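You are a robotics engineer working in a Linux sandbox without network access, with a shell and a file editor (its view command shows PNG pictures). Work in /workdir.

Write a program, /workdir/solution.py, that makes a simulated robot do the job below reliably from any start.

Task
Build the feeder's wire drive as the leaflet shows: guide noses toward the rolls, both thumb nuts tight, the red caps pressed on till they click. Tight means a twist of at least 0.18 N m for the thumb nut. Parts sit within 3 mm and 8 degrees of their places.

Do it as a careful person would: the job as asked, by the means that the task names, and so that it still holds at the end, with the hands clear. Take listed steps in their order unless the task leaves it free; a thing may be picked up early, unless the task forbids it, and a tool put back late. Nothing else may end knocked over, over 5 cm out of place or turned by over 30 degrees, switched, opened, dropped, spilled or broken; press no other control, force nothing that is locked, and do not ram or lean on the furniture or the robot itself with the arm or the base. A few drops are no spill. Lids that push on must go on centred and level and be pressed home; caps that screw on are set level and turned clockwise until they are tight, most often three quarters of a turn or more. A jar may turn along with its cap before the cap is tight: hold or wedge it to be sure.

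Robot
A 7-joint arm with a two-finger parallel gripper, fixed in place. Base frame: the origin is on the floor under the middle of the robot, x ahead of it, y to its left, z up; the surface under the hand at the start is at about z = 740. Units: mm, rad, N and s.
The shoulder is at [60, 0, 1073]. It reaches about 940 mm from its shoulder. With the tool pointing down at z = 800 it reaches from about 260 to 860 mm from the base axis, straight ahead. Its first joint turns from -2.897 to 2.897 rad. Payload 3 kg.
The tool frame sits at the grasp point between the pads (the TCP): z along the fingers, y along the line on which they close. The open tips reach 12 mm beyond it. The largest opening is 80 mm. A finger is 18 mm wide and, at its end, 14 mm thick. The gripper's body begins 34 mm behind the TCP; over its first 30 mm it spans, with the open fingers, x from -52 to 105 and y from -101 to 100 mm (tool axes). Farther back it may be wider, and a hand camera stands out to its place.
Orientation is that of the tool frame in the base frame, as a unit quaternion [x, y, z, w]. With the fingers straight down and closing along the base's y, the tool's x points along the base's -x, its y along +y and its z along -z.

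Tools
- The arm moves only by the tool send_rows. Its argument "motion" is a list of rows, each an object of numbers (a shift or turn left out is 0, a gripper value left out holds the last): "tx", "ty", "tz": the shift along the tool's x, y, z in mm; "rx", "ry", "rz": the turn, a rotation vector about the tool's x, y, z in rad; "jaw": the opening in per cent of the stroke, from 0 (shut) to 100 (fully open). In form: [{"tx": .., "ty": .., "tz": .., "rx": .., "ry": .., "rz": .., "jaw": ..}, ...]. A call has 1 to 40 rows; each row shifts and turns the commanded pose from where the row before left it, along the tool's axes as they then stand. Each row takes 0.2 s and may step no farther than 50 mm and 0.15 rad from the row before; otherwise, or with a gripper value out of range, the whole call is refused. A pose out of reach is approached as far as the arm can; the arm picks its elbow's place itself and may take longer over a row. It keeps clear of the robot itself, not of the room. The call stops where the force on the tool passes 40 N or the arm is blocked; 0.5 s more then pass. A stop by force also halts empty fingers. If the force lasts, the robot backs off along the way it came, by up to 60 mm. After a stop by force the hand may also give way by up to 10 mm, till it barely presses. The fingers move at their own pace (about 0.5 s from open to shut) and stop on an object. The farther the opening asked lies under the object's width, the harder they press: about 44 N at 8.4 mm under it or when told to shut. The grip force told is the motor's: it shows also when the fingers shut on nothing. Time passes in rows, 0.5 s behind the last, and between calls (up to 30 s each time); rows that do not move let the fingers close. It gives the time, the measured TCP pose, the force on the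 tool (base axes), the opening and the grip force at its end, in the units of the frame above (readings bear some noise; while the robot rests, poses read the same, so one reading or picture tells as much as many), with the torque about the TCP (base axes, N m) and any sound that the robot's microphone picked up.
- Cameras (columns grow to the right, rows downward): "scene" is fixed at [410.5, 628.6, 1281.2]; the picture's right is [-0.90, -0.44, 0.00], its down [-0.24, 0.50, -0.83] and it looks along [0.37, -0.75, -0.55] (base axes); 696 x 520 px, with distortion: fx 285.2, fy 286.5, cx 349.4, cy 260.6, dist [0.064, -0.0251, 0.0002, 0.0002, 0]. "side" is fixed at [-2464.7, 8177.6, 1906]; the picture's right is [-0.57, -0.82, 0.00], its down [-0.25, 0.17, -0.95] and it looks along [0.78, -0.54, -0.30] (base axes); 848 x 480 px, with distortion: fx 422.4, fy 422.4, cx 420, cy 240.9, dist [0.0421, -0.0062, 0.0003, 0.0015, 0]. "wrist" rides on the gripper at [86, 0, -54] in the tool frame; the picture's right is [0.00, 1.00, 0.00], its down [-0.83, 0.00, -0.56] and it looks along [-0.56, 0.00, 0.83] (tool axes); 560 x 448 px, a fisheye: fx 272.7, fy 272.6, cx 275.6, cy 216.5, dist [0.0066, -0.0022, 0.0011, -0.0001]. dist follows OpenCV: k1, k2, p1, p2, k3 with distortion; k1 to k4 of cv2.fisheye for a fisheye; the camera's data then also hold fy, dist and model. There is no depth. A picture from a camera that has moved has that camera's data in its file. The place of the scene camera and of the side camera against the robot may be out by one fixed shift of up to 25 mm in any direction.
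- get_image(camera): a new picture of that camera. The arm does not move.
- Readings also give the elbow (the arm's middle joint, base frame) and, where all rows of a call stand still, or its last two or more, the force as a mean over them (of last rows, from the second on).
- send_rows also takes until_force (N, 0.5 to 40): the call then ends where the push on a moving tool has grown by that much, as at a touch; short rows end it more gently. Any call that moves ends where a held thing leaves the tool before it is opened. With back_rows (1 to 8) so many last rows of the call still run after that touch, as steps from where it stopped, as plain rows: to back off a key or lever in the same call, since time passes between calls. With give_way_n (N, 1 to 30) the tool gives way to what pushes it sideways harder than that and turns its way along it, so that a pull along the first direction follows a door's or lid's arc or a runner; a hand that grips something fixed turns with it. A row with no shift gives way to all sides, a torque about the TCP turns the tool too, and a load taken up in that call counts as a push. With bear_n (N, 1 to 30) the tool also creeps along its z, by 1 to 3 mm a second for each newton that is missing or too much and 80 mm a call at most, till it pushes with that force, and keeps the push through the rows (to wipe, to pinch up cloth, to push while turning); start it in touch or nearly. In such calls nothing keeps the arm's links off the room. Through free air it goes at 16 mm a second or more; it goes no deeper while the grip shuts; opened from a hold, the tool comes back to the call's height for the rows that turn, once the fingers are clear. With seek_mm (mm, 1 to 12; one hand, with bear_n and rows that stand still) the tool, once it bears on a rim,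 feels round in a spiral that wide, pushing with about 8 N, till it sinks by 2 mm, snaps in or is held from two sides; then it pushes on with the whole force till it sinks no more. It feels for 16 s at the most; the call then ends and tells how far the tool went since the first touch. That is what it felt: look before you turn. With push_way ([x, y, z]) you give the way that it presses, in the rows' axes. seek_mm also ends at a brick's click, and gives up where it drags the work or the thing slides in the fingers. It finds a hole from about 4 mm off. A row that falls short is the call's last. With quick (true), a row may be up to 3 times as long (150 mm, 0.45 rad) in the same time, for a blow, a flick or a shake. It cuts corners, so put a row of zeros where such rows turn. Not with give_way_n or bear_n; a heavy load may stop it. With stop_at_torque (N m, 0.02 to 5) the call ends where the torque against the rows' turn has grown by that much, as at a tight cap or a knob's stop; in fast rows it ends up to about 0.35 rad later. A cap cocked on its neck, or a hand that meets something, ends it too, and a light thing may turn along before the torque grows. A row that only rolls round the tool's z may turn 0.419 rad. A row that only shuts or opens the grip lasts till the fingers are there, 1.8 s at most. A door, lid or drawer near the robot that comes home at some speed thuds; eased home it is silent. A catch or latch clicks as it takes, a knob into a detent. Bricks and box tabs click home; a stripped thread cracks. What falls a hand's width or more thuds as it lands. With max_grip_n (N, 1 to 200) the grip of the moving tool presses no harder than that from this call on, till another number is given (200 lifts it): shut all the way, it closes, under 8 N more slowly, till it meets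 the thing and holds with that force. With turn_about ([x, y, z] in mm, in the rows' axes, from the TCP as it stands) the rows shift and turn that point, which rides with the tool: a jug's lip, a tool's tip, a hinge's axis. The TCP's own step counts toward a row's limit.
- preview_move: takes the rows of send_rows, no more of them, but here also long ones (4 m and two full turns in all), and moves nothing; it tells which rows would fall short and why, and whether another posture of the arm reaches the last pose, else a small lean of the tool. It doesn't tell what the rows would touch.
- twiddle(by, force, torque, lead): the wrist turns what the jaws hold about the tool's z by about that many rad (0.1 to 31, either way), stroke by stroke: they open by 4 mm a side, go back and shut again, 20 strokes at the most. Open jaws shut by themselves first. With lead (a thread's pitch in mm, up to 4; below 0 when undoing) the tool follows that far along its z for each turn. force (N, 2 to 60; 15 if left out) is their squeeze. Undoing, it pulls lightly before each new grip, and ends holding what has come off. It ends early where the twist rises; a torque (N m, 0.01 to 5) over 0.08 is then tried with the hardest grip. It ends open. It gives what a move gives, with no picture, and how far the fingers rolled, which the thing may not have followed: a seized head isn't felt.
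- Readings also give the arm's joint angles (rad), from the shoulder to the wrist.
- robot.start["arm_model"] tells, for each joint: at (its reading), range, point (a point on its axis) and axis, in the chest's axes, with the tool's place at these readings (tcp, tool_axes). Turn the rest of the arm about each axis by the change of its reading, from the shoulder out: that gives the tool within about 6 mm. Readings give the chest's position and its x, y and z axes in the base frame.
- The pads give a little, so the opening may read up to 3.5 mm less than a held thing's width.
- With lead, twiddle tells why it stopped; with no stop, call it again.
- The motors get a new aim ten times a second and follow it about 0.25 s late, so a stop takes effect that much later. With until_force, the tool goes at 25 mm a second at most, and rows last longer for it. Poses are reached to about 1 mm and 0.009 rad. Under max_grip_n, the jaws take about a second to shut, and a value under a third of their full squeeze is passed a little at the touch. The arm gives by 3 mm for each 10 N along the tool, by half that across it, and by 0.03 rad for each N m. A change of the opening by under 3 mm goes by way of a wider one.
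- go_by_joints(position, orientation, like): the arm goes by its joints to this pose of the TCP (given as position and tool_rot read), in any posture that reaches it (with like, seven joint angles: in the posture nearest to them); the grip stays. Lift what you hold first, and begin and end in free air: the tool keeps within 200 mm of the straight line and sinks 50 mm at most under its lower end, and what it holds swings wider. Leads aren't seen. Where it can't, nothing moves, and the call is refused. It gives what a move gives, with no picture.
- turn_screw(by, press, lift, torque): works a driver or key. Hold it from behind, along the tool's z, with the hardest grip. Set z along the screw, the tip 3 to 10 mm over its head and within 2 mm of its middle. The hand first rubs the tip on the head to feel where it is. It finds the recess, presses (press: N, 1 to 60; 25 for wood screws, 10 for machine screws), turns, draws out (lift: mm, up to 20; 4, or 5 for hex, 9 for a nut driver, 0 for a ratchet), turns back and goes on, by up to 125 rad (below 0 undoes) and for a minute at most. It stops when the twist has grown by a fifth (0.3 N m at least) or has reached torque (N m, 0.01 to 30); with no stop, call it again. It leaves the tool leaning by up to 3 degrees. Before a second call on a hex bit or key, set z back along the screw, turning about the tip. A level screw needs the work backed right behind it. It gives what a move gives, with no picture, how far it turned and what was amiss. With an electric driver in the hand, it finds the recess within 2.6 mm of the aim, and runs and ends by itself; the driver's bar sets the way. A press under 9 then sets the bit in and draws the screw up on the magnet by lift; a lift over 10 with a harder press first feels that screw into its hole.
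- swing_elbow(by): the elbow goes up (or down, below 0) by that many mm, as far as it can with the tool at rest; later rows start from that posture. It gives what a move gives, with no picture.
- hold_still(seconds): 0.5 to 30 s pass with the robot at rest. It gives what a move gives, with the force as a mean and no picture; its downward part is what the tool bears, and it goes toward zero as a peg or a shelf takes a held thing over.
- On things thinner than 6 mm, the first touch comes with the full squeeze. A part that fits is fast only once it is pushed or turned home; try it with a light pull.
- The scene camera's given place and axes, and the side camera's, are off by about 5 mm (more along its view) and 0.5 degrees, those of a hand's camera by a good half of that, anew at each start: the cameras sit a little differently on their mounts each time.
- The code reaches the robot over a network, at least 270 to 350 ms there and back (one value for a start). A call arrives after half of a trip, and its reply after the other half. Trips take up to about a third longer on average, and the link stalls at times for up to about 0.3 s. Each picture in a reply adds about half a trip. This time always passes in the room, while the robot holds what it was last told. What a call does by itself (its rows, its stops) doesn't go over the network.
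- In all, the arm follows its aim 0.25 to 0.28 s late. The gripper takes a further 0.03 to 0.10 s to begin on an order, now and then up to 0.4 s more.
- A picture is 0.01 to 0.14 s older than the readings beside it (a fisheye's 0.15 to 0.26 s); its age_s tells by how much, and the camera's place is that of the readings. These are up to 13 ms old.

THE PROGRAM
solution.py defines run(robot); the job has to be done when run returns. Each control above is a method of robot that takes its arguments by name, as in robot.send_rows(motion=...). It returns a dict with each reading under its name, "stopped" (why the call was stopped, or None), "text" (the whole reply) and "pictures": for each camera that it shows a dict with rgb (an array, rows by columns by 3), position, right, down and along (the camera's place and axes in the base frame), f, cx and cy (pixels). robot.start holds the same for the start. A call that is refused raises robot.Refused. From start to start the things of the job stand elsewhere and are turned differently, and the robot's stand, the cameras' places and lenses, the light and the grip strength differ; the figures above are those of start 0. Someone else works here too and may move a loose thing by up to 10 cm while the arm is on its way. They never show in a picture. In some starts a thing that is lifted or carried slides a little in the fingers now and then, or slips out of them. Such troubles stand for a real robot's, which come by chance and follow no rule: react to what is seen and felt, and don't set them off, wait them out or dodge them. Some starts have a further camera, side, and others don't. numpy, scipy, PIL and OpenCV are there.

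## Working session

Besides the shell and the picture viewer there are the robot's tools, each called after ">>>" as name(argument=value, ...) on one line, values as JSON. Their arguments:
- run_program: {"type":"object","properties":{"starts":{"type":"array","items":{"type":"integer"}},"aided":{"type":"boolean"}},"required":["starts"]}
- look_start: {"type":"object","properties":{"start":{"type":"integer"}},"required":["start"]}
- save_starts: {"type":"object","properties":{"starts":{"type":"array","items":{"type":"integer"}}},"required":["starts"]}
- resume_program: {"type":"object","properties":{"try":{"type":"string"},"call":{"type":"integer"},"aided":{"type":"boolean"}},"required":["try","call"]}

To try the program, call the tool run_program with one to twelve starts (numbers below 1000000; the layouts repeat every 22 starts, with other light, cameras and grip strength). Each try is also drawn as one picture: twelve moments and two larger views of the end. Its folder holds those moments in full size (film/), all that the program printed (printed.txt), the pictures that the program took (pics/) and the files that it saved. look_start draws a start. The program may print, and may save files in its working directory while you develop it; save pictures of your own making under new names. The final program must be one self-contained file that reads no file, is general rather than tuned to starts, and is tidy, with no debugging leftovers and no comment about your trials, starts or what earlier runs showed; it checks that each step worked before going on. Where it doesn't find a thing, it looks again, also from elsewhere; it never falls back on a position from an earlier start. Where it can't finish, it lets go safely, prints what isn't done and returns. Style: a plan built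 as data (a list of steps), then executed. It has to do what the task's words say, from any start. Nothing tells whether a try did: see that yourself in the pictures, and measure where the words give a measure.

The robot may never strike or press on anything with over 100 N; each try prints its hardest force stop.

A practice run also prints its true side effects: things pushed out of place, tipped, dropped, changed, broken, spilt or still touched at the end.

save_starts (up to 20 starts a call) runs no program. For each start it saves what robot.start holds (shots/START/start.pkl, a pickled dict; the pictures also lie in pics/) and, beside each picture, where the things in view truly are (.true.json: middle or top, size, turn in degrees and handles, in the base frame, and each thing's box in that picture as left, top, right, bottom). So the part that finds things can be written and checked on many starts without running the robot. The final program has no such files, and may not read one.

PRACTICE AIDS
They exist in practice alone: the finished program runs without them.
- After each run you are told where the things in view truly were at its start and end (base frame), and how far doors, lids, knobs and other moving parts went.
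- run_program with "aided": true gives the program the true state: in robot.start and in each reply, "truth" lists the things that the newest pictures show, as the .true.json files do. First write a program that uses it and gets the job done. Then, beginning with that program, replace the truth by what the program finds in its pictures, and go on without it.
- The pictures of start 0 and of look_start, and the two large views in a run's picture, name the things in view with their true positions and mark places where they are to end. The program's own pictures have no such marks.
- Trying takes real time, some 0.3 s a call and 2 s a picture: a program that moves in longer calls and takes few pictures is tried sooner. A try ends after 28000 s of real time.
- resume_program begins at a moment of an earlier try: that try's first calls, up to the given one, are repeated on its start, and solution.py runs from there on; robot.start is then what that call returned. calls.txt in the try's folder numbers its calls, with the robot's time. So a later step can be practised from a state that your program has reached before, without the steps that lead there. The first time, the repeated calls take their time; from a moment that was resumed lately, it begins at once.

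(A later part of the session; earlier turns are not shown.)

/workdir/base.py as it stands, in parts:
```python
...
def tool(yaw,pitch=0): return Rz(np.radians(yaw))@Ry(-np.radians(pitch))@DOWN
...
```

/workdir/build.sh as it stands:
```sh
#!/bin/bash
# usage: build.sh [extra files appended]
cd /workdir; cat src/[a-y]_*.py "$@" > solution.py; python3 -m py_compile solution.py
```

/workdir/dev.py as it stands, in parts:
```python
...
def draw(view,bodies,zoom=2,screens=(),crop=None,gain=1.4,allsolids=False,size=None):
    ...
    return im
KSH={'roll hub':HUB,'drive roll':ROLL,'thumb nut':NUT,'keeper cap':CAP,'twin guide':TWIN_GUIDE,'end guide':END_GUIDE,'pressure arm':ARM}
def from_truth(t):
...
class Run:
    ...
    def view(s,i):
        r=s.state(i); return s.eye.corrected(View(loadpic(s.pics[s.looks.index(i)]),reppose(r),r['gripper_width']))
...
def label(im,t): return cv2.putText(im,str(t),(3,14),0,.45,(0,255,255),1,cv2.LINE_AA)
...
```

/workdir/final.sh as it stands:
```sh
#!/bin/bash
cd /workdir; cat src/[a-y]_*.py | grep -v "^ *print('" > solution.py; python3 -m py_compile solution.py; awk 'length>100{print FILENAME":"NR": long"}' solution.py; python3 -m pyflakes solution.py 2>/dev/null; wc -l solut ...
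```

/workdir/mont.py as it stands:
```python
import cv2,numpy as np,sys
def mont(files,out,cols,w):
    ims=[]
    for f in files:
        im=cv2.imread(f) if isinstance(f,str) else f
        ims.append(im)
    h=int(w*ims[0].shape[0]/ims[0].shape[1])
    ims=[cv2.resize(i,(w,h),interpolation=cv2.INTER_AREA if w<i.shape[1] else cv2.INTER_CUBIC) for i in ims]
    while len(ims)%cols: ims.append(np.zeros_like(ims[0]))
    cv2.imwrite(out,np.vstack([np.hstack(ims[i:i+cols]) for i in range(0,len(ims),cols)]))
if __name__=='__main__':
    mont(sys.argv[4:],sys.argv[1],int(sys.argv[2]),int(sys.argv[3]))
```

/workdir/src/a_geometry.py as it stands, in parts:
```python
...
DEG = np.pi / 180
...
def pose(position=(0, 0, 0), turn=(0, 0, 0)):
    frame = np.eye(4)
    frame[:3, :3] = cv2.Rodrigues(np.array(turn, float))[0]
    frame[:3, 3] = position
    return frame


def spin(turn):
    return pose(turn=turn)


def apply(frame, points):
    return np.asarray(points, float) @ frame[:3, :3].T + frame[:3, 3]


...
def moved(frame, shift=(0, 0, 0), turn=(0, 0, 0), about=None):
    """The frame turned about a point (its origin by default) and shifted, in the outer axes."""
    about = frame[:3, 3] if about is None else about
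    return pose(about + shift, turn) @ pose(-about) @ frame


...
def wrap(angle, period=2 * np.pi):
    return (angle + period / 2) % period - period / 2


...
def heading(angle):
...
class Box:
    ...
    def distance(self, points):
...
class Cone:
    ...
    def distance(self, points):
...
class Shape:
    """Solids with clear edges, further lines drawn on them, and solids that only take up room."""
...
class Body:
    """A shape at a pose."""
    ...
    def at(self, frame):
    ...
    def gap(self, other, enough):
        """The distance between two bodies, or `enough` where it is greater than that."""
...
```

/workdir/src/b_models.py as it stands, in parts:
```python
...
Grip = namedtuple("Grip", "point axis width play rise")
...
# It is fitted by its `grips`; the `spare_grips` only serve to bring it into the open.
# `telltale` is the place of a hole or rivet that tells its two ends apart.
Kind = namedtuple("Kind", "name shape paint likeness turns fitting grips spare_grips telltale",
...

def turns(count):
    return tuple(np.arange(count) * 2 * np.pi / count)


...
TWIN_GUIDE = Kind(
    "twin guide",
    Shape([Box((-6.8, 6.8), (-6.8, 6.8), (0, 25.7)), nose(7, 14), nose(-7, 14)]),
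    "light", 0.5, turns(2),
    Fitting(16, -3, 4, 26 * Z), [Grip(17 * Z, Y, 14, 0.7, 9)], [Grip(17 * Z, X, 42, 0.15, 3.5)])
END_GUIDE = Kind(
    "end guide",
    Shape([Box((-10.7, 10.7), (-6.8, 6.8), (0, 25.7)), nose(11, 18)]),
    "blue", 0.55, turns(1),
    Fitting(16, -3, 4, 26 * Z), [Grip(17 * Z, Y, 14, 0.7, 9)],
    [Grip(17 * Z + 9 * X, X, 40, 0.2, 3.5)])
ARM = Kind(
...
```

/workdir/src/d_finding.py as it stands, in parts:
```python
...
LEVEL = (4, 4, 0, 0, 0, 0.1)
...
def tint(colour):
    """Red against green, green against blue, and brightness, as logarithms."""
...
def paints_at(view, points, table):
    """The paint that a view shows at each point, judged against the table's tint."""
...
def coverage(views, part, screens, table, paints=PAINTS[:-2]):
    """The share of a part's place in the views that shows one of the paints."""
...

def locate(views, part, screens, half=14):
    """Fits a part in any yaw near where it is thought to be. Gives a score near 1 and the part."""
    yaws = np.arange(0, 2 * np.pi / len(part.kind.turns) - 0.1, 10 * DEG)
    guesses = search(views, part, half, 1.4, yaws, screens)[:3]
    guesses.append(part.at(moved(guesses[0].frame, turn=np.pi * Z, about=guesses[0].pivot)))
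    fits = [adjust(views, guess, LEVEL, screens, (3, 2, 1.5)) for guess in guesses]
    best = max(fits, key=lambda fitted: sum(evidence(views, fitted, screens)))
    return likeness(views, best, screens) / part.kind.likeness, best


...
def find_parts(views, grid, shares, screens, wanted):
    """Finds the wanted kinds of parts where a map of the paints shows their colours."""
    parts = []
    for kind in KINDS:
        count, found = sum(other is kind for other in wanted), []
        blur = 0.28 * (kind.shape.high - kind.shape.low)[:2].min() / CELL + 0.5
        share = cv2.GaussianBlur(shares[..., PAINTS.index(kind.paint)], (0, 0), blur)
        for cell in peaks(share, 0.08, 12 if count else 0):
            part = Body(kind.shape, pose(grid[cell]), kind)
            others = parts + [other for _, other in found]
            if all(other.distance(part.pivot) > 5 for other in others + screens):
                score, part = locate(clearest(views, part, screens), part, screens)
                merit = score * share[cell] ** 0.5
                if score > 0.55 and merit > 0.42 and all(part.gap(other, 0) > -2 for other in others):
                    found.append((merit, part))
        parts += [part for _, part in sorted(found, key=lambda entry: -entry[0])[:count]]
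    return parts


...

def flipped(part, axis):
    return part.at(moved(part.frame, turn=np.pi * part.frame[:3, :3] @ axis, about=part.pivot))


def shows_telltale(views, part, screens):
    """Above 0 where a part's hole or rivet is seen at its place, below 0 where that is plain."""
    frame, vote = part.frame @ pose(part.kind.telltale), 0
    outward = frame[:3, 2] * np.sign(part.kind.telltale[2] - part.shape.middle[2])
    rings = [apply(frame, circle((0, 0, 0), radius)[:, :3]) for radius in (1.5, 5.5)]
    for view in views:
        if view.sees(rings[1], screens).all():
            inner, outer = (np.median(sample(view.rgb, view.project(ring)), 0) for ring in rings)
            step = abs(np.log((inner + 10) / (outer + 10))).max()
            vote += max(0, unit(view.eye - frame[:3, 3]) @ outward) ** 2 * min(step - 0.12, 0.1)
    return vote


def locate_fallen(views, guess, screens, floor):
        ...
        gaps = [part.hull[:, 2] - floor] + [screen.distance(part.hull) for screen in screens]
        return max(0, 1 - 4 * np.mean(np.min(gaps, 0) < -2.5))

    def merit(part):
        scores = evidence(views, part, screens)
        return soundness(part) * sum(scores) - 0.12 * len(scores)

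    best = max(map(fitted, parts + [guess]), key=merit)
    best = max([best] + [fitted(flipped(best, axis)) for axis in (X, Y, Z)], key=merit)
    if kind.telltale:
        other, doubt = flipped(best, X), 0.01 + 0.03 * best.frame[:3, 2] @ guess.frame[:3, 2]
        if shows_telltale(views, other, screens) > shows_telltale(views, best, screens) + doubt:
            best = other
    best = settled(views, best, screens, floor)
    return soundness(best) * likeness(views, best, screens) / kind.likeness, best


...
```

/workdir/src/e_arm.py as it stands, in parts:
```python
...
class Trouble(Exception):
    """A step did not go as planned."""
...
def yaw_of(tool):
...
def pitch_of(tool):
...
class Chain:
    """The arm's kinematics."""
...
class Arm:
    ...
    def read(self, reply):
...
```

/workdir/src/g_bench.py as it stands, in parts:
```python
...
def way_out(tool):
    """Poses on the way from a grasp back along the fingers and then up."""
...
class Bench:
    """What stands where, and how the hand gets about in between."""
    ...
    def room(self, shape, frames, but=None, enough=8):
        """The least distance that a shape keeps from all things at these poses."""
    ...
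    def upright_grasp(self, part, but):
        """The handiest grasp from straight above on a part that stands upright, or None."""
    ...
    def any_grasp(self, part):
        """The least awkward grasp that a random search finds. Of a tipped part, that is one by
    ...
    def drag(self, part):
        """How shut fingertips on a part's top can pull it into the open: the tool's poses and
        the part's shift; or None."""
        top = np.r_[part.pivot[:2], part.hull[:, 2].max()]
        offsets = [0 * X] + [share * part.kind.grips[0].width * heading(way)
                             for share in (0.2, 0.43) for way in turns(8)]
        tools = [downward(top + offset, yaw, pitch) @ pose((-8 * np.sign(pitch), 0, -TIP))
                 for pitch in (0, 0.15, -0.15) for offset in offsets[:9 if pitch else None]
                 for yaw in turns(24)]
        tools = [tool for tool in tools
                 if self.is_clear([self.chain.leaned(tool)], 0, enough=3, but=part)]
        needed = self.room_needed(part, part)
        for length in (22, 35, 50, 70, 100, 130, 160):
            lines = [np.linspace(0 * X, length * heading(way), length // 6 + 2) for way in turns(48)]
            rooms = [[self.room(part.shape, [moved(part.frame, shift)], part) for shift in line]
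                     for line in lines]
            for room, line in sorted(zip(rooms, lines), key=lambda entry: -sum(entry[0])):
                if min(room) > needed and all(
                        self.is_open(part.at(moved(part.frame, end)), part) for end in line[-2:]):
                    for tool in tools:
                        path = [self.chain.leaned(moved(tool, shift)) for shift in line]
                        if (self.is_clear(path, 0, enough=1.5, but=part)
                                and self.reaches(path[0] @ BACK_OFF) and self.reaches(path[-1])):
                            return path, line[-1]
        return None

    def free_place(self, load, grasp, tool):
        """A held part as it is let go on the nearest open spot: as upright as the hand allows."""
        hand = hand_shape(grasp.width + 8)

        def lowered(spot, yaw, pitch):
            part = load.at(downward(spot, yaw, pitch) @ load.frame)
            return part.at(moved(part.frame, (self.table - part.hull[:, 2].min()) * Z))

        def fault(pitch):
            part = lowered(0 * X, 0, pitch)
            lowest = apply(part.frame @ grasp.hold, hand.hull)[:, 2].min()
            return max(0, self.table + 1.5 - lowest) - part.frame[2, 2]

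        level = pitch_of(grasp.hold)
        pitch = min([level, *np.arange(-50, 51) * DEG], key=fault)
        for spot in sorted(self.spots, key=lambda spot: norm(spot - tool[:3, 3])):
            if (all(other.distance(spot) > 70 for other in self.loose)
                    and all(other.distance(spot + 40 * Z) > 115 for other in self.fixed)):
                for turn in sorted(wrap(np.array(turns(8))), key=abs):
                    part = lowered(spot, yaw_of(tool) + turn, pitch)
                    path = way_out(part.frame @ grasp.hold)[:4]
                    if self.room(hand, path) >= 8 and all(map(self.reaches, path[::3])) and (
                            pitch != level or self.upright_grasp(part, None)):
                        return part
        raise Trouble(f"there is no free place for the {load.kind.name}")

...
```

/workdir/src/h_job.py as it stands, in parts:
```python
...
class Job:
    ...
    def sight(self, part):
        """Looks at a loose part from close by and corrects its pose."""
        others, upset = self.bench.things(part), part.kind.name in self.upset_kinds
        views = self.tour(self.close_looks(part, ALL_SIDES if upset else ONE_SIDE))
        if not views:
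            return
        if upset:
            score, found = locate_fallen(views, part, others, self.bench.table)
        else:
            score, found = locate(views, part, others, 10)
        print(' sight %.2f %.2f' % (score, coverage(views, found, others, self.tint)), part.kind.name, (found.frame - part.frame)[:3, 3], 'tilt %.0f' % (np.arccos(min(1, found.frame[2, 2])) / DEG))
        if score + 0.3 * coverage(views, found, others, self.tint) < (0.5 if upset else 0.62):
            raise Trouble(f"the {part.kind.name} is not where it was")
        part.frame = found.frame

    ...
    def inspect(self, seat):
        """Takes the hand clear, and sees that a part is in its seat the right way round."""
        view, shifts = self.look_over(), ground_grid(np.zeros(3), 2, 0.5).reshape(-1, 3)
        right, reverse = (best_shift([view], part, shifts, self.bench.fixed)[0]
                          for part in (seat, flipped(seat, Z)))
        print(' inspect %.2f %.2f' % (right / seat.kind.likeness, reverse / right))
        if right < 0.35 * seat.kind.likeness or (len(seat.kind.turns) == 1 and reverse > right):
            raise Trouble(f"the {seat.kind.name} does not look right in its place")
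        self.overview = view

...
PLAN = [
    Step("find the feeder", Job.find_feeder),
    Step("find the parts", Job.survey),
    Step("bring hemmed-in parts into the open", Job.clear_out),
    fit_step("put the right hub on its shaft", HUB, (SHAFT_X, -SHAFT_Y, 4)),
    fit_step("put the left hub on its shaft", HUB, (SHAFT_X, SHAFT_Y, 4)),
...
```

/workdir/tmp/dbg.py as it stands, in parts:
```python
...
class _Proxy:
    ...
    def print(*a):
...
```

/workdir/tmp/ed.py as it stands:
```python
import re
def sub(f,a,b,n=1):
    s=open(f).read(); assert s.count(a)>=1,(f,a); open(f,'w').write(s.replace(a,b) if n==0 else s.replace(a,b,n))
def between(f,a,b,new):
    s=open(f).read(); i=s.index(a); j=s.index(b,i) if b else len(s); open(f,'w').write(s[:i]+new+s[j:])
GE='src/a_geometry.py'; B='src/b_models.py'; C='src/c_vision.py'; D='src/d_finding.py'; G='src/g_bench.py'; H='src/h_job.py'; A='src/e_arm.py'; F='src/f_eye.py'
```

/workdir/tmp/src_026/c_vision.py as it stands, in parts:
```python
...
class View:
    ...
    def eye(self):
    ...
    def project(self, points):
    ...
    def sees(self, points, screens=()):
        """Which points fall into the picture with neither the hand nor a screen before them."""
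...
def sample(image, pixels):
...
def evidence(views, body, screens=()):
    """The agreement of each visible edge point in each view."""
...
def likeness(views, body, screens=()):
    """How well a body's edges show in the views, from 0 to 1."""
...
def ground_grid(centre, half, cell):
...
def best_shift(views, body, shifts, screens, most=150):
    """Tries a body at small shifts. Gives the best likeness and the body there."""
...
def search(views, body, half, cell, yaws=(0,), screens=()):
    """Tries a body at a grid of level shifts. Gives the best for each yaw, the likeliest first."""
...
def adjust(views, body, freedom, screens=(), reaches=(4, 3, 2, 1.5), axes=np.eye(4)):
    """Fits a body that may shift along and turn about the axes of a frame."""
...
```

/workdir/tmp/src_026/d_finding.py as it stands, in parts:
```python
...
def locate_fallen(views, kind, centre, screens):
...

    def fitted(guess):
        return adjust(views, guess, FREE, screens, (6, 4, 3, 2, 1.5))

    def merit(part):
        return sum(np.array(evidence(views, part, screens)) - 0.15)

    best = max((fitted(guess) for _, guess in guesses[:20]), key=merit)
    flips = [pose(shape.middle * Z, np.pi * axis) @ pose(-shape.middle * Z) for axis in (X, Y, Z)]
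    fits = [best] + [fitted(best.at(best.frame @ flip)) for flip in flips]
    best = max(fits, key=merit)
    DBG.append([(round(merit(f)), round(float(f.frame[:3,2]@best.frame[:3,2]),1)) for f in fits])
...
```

View /workdir/runs/031_start117/film.png

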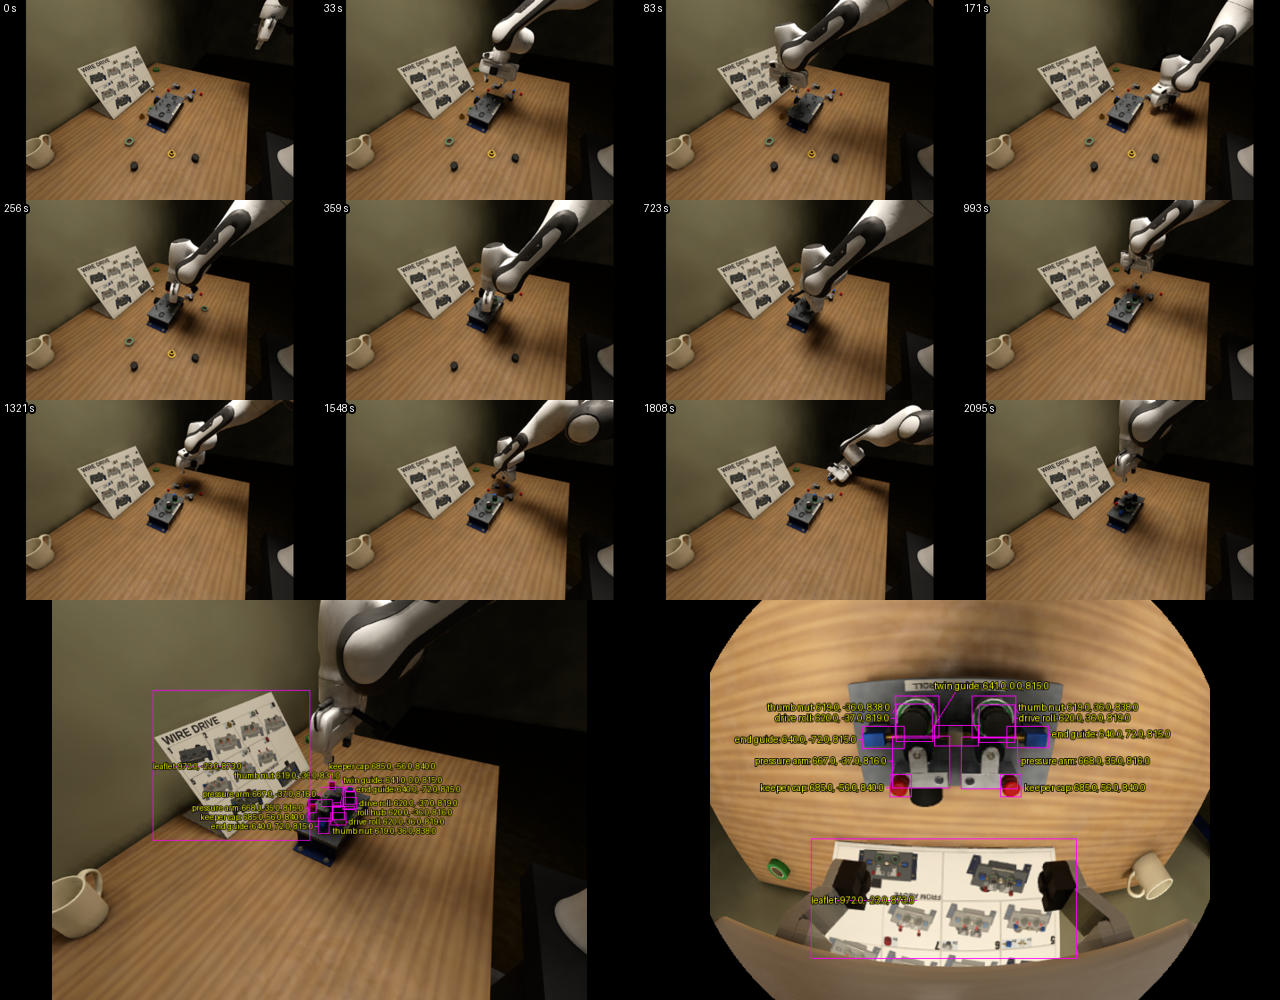

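```bash
cd /workdir && grep -h -B1 "not where it was" runs/02[3-9]*/dbg.txt runs/03*/dbg.txt | grep sight | cut -c1-70; cat > tmp/t10.py <<'E'
exec(open('/workdir/dev.py').read())
ims=[]
for name,i,c in (('031_start112',289,None),('031_start112',291,0),('031_start112',306,[438,539,815]),('031_start113',80,None),('031_start113',116,None),('031_start113',154,0)):
    r=Run(name); v=r.view(i)
    if c is None:
        d=v.tool[:3,:3]@[-np.sin(25*DEG),0,np.cos(25*DEG)]; c=v.eye+d*(752-v.eye[2])/d[2]
    elif c==0: c=last
    last=c; print(np.round(c)); ims.append(label(draw(v,[],crop=(np.array(c),50),size=200,gain=1.6),i))
mont(ims,'tmp/v.png',6,200)
r=Run('031_start117'); b=Bench(Chain(r.log[0][2]),r.feeder); b.fixed=r.fixed
for k in (END_GUIDE,TWIN_GUIDE):
  for w in turns(8):
    p=Body(k.shape,pose((560,-330,b.table+6.8),w*Z)@spin(np.pi/2*X),k); b.loose=[p]; t=b.any_grasp(p)
    print('%d:%.0f/%.0f'%(w/DEG,t.shares[0]*.9/DEG,pitch_of(t.grasp.hold)/DEG),end=' ')
  print()
E
python3 tmp/t10.py
```

```text
[51]  sight 0.01 0.00 roll hub [-10.3   0.6]
[142]  sight 0.43 0.62 roll hub [-1.2  0.6  0. ] tilt 0
[41]  sight 0.44 0.54 roll hub [-0.5  0.1  0. ] tilt 0
[80]  sight 0.40 0.70 roll hub [0.4 0.7 0. ] tilt 0
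[116]  sight 0.40 0.65 roll hub [-0.4  0.3  0. ] tilt 0
[776. 103. 752.]
[776. 103. 752.]
[438 539 815]
[578. 110. 752.]
[580. 110. 752.]
[580. 110. 752.]
0:-52/38 45:32/-58 90:33/-57 135:-52/38 180:-52/38 225:33/-57 270:33/-57 315:-52/38 
0:-52/38 45:28/-62 90:32/-58 135:-52/38 180:-52/38 225:33/-57 270:33/-57 315:-52/38 
```

View /workdir/tmp/v.png

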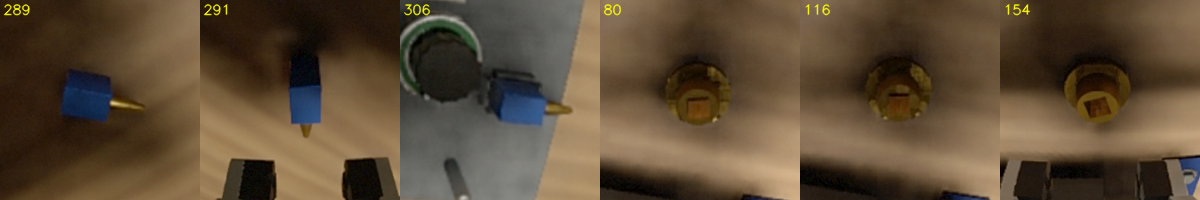

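```bash
cd /workdir && cat > tmp/t11.py <<'E'
exec(open('/workdir/dev.py').read())
import os
def aim(v):
    d=v.tool[:3,:3]@[-np.sin(25*DEG),0,np.cos(25*DEG)]; return v.eye+d*(752.8-v.eye[2])/d[2]
def nosecol(v,b,tt):
    pts=apply(b.frame,np.array([[x,0,17] for x in np.arange(15,26,1.)])); ok=v.sees(pts,[Body(Shape([b.shape.solids[0]]),b.frame)])
    return (paints_at(v,pts[ok],tt)==2).sum(),ok.sum()
out=[]
for name in sorted(glob.glob('runs/031*')+glob.glob('runs/026*')):
    r=Run(os.path.basename(name))
    for l in open(name+'/dbg.txt'):
        if ' sight' in l and 'end guide' in l and not re.search('tilt [1-9]',l):
            i=int(l[1:l.index(']')]); v=r.view(i); p=Body(END_GUIDE.shape,pose(aim(v)-12.8*Z),END_GUIDE)
            s,b=locate([v],p,r.fixed,22); o=adjust([v],flipped(b,Z),LEVEL,r.fixed,(3,2,1.5))
            if s>.5: out.append((round(sum(evidence([v],b))-sum(evidence([v],o)),1),name[-3:],i,round(s,2),*map(int,nosecol(v,b,r.tint)+nosecol(v,o,r.tint))))
            if (name[-3:],i)==('112',289): print(out[-1],b.frame[:3,0]); mont([draw(v,[q],crop=(b.pivot,40),size=300) for q in (b,o)],'tmp/v.png',2,300)
out.sort(); print(len(out)); [print(*o) for o in out[:12]]; print([(o[4],o[6]) for o in out[12:]])
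E
python3 tmp/t11.py
```

```text
(np.float64(11.3), '112', 289, np.float64(0.81), 0, 11, 11, 11) [-0.09 -1.    0.  ]
50
1.1 116 417 0.96 0 11 1 11
1.9 111 230 0.99 11 11 0 11
2.5 114 67 0.66 8 11 0 8
3.5 115 270 0.58 0 4 0 11
4.8 113 387 0.95 8 11 0 11
5.9 115 250 0.94 0 11 0 11
6.7 117 258 0.83 0 9 0 11
7.5 t16 78 0.59 0 11 0 11
7.8 116 386 0.94 10 11 0 11
7.9 118 272 0.92 8 11 0 11
7.9 rt4 67 0.7 6 11 0 8
8.9 119 311 0.7 6 11 0 11
[(11, 0), (11, 0), (11, 0), (9, 0), (8, 0), (10, 0), (0, 11), (8, 0), (11, 0), (9, 0), (11, 0), (9, 0), (10, 0), (7, 0), (11, 0), (4, 0), (11, 0), (11, 0), (9, 0), (3, 0), (9, 0), (9, 0), (11, 0), (4, 0), (11, 0), (10, 0), (6, 0), (11, 0), (11, 0), (11, 0), (10, 0), (7, 0), (11, 0), (11, 0), (10, 0), (11, 0), (7, 0), (4, 0)]
```

View /workdir/tmp/v.png

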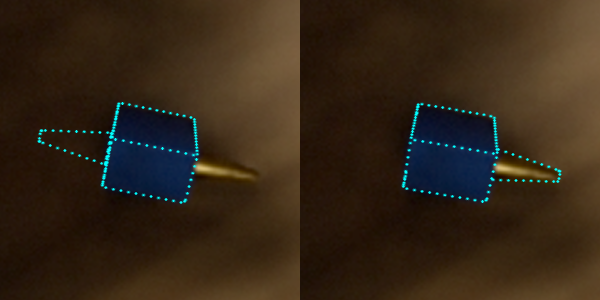

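```bash
cd /workdir && python3 - <<'E'
exec(open('tmp/ed.py').read())
between(B,'# `telltale` is','def turns','''# `telltale` is the place of a hole or rivet that tells its two ends apart, and `noses` are
# points within its brass noses.
Kind = namedtuple("Kind", "name shape paint likeness turns fitting grips spare_grips "
                          "telltale noses", defaults=[[], None, []])


''')
sub(B,'[Grip(17 * Z, X, 42, 0.15, 3.5)])','[Grip(17 * Z, X, 42, 0.15, 3.5)],\n    noses=[(side * x, 0, 17) for side in (-1, 1) for x in range(11, 19)])')
sub(B,'X, 40, 0.2, 3.5)])','X, 40, 0.2, 3.5)], noses=[(x, 0, 17) for x in range(15, 26)])')
sub(D,'def locate(views','''def brassiness(views, part):
    """How yellow a guide's noses look, weighed like so many matching edge points."""
    if not part.kind.noses:
        return 0
    points = apply(part.frame, part.kind.noses)
    yellows = [tint(sample(view.rgb, view.project(points)))[:, 1] for view in views]
    return 80 * np.percentile(yellows, 70, axis=1).sum()


def flipped(part, axis):
    return part.at(moved(part.frame, turn=np.pi * part.frame[:3, :3] @ axis, about=part.pivot))


def locate(views''')
between(D,'def flipped(part, axis):\n    return part.at(moved(part.frame, turn=np.pi * part.frame[:3, :3] @ axis, about=part.pivot))\n\n\ndef shows','def shows_telltale','')
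between(D,'    guesses = search(views, part, half, 1.4','    return likeness(views, best','''
    def fitted(guess):
        return adjust(views, guess, LEVEL, screens, (3, 2, 1.5))

    def merit(guess):
        return sum(evidence(views, guess, screens)) + brassiness(views, guess)

    best = max(map(fitted, search(views, part, half, 1.4, yaws, screens)[:3]), key=merit)
    best = max(best, fitted(flipped(best, Z)), key=merit)
''')
sub(D,'''    best = max([best] + [fitted(flipped(best, axis)) for axis in (X, Y, Z)], key=merit)
''','''    best = max([best] + [fitted(flipped(best, axis)) for axis in (X, Y, Z)],
               key=lambda part: merit(part) + brassiness(views, part))
''')
sub(D,'''                if score > 0.55 and merit > 0.42 and all(part.gap(other, 0) > -2 for other in others):
''','''                alone = all(part.gap(other, 0) > -2 for other in others)
                if score > 0.55 and merit > 0.42 and alone:
''')
sub(G,'''            lines = [np.linspace(0 * X, length * heading(way), length // 6 + 2) for way in turns(48)]''','''            lines = [np.linspace(0 * X, length * heading(way), length // 6 + 2)
                     for way in turns(48)]''')
sub(H,'''        if score + 0.3 * coverage(views, found, others, self.tint) < (0.5 if upset else 0.62):''','''        expected = upset or norm(found.pivot - part.pivot) < 2
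        if score + 0.3 * coverage(views, found, others, self.tint) < (0.45 if expected else 0.62):''')
E
sed -i 's/^            if s>.5: out.append.*/            if s>.5: out.append((round(sum(evidence([v],b))-sum(evidence([v],o))+brassiness([v],b)-brassiness([v],o)),round(brassiness([v],b)-brassiness([v],o)),name[-3:],i,round(s,2),draw(v,[b],crop=(b.pivot,40),size=160)))/; s/^            if (name.*//; s/^out.sort.*/out.sort(key=lambda o:o[:4]); print([tuple(map(int,o[:2])) for o in out]); mont([label(o[-1],o[2:4]) for o in out[:7]],"tmp\/v.png",7,160)/' tmp/t11.py; python3 tmp/t11.py; python3 tmp/falltest.py 2 9 19
```

```text
[(7, 1), (12, 5), (12, 13), (19, 14), (35, 18), (35, 31), (35, 43), (36, 34), (37, 27), (39, 25), (41, 32), (42, 24), (45, 27), (45, 38), (48, 34), (48, 36), (50, 30), (50, 34), (51, 38), (52, 30), (55, 37), (56, 47), (59, 51), (60, 36), (61, 43), (62, 44), (62, 46), (65, 47), (68, 51), (70, 61), (72, 59), (73, 61), (74, 56), (75, 62), (76, 70), (78, 63), (79, 77), (80, 67), (81, 72), (82, 65), (84, 68), (86, 70), (86, 76), (90, 68), (91, 88), (96, 85), (97, 81), (99, 89), (109, 92)]
2 guide 4s 1.08 90 89 [ 0. -0. -0.]
9 guide 4s 0.93 180 179 [ 1.  1. -1.]
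19 guide 4s 1.07 45 43 [-0.  0.  1.]
```

View /workdir/tmp/v.png

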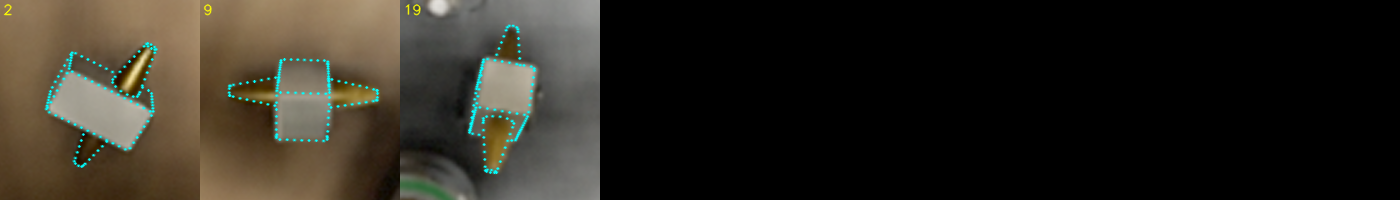

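```bash
cd /workdir && python3 - <<'E'
exec(open('tmp/ed.py').read())
between(G,'        level = pitch_of(grasp.hold)','        raise Trouble(f"there is no free place','''        def rank(spot):
            gaps = [other.distance(spot + 40 * Z) - 45 for other in self.fixed]
            gaps += [other.distance(spot) for other in self.loose]
            return -min(ample, *gaps), norm(spot - tool[:3, 3])

        level = pitch_of(grasp.hold)
        pitch = min([level, *np.arange(-50, 51) * DEG], key=fault)
        ample = 70 if abs(pitch - level) < 18 * DEG else 170
        for spot in sorted(self.spots, key=rank):
            for turn in sorted(wrap(np.array(turns(8))), key=abs):
                part = lowered(spot, yaw_of(tool) + turn, pitch)
                path = way_out(part.frame @ grasp.hold)[:4]
                if (self.room(hand, path) >= 8 and all(map(self.reaches, path[::3]))
                        and (pitch != level or self.upright_grasp(part, None))):
                    return part
''')
sub(G,'''"""A held part as it is let go on the nearest open spot: as upright as the hand allows."""''','''"""A held part as it is let go on the nearest open spot, as upright as the hand allows.
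        One that has to be turned again gets room for a hand that leans far over."""''')
between(H,'        right, reverse = (best_shift','            raise Trouble(f"the {seat.kind.name} does not look','''        (score, part), (other_score, other) = (best_shift([view], guess, shifts, self.bench.fixed)
                                               for guess in (seat, flipped(seat, Z)))
        lead = 100 * (score - other_score) + brassiness([view], part) - brassiness([view], other)
        print(' inspect %.2f %.0f' % (score / seat.kind.likeness, lead))
        if score < 0.35 * seat.kind.likeness or (len(seat.kind.turns) == 1 and lead < 0):
''')
E
python3 tmp/t11.py >/dev/null; cat > tmp/t9.py <<'E'
exec(open('/workdir/dev.py').read())
import os,sys
out=[]
for name in sorted(glob.glob('runs/031*')):
    r=Run(os.path.basename(name)); seats=[s.at(r.feeder.frame@s.frame) for st in PLAN for s in st.arguments]
    for l in open(name+'/dbg.txt'):
        if ' step' in l: n=[st.text for st in PLAN].index(l.split('step ')[1].strip())-3
        if 'inspect' in l and n in (7,8):
            v=r.view(int(l[1:l.index(']')])); s=seats[n]
            (a,p),(b,q)=[best_shift([v],g,ground_grid(0*X,2,.5).reshape(-1,3),r.fixed+seats[:n]) for g in (s,flipped(s,Z))]
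            out.append((round(100*(a-b)),round(brassiness([v],p)-brassiness([v],q))))
print(out)
E
python3 tmp/t9.py
```

```text
[(19, 45), (19, 49), (18, 52), (17, 70), (17, 42), (-11, -74), (15, 40), (17, 54), (18, 71), (20, 58), (18, 46), (18, 52), (18, 48), (17, 50), (16, 44), (17, 55), (18, 58), (15, 60), (17, 25), (15, 51), (16, 59), (19, 50), (18, 71)]
```

View /workdir/tmp/v.png

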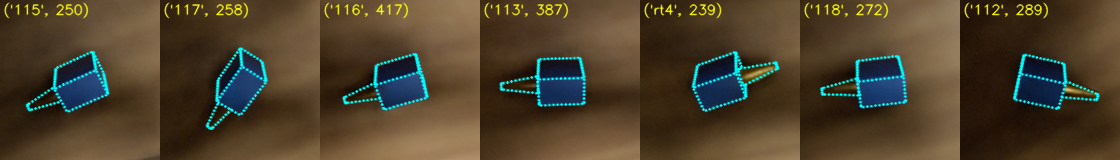

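```bash
cd /workdir && ./final.sh; ./build.sh tmp/dbg.py
```

```text
1771 solution.py
f55cfe5ddaac31f3e6741ee66e33e383  solution.py
```

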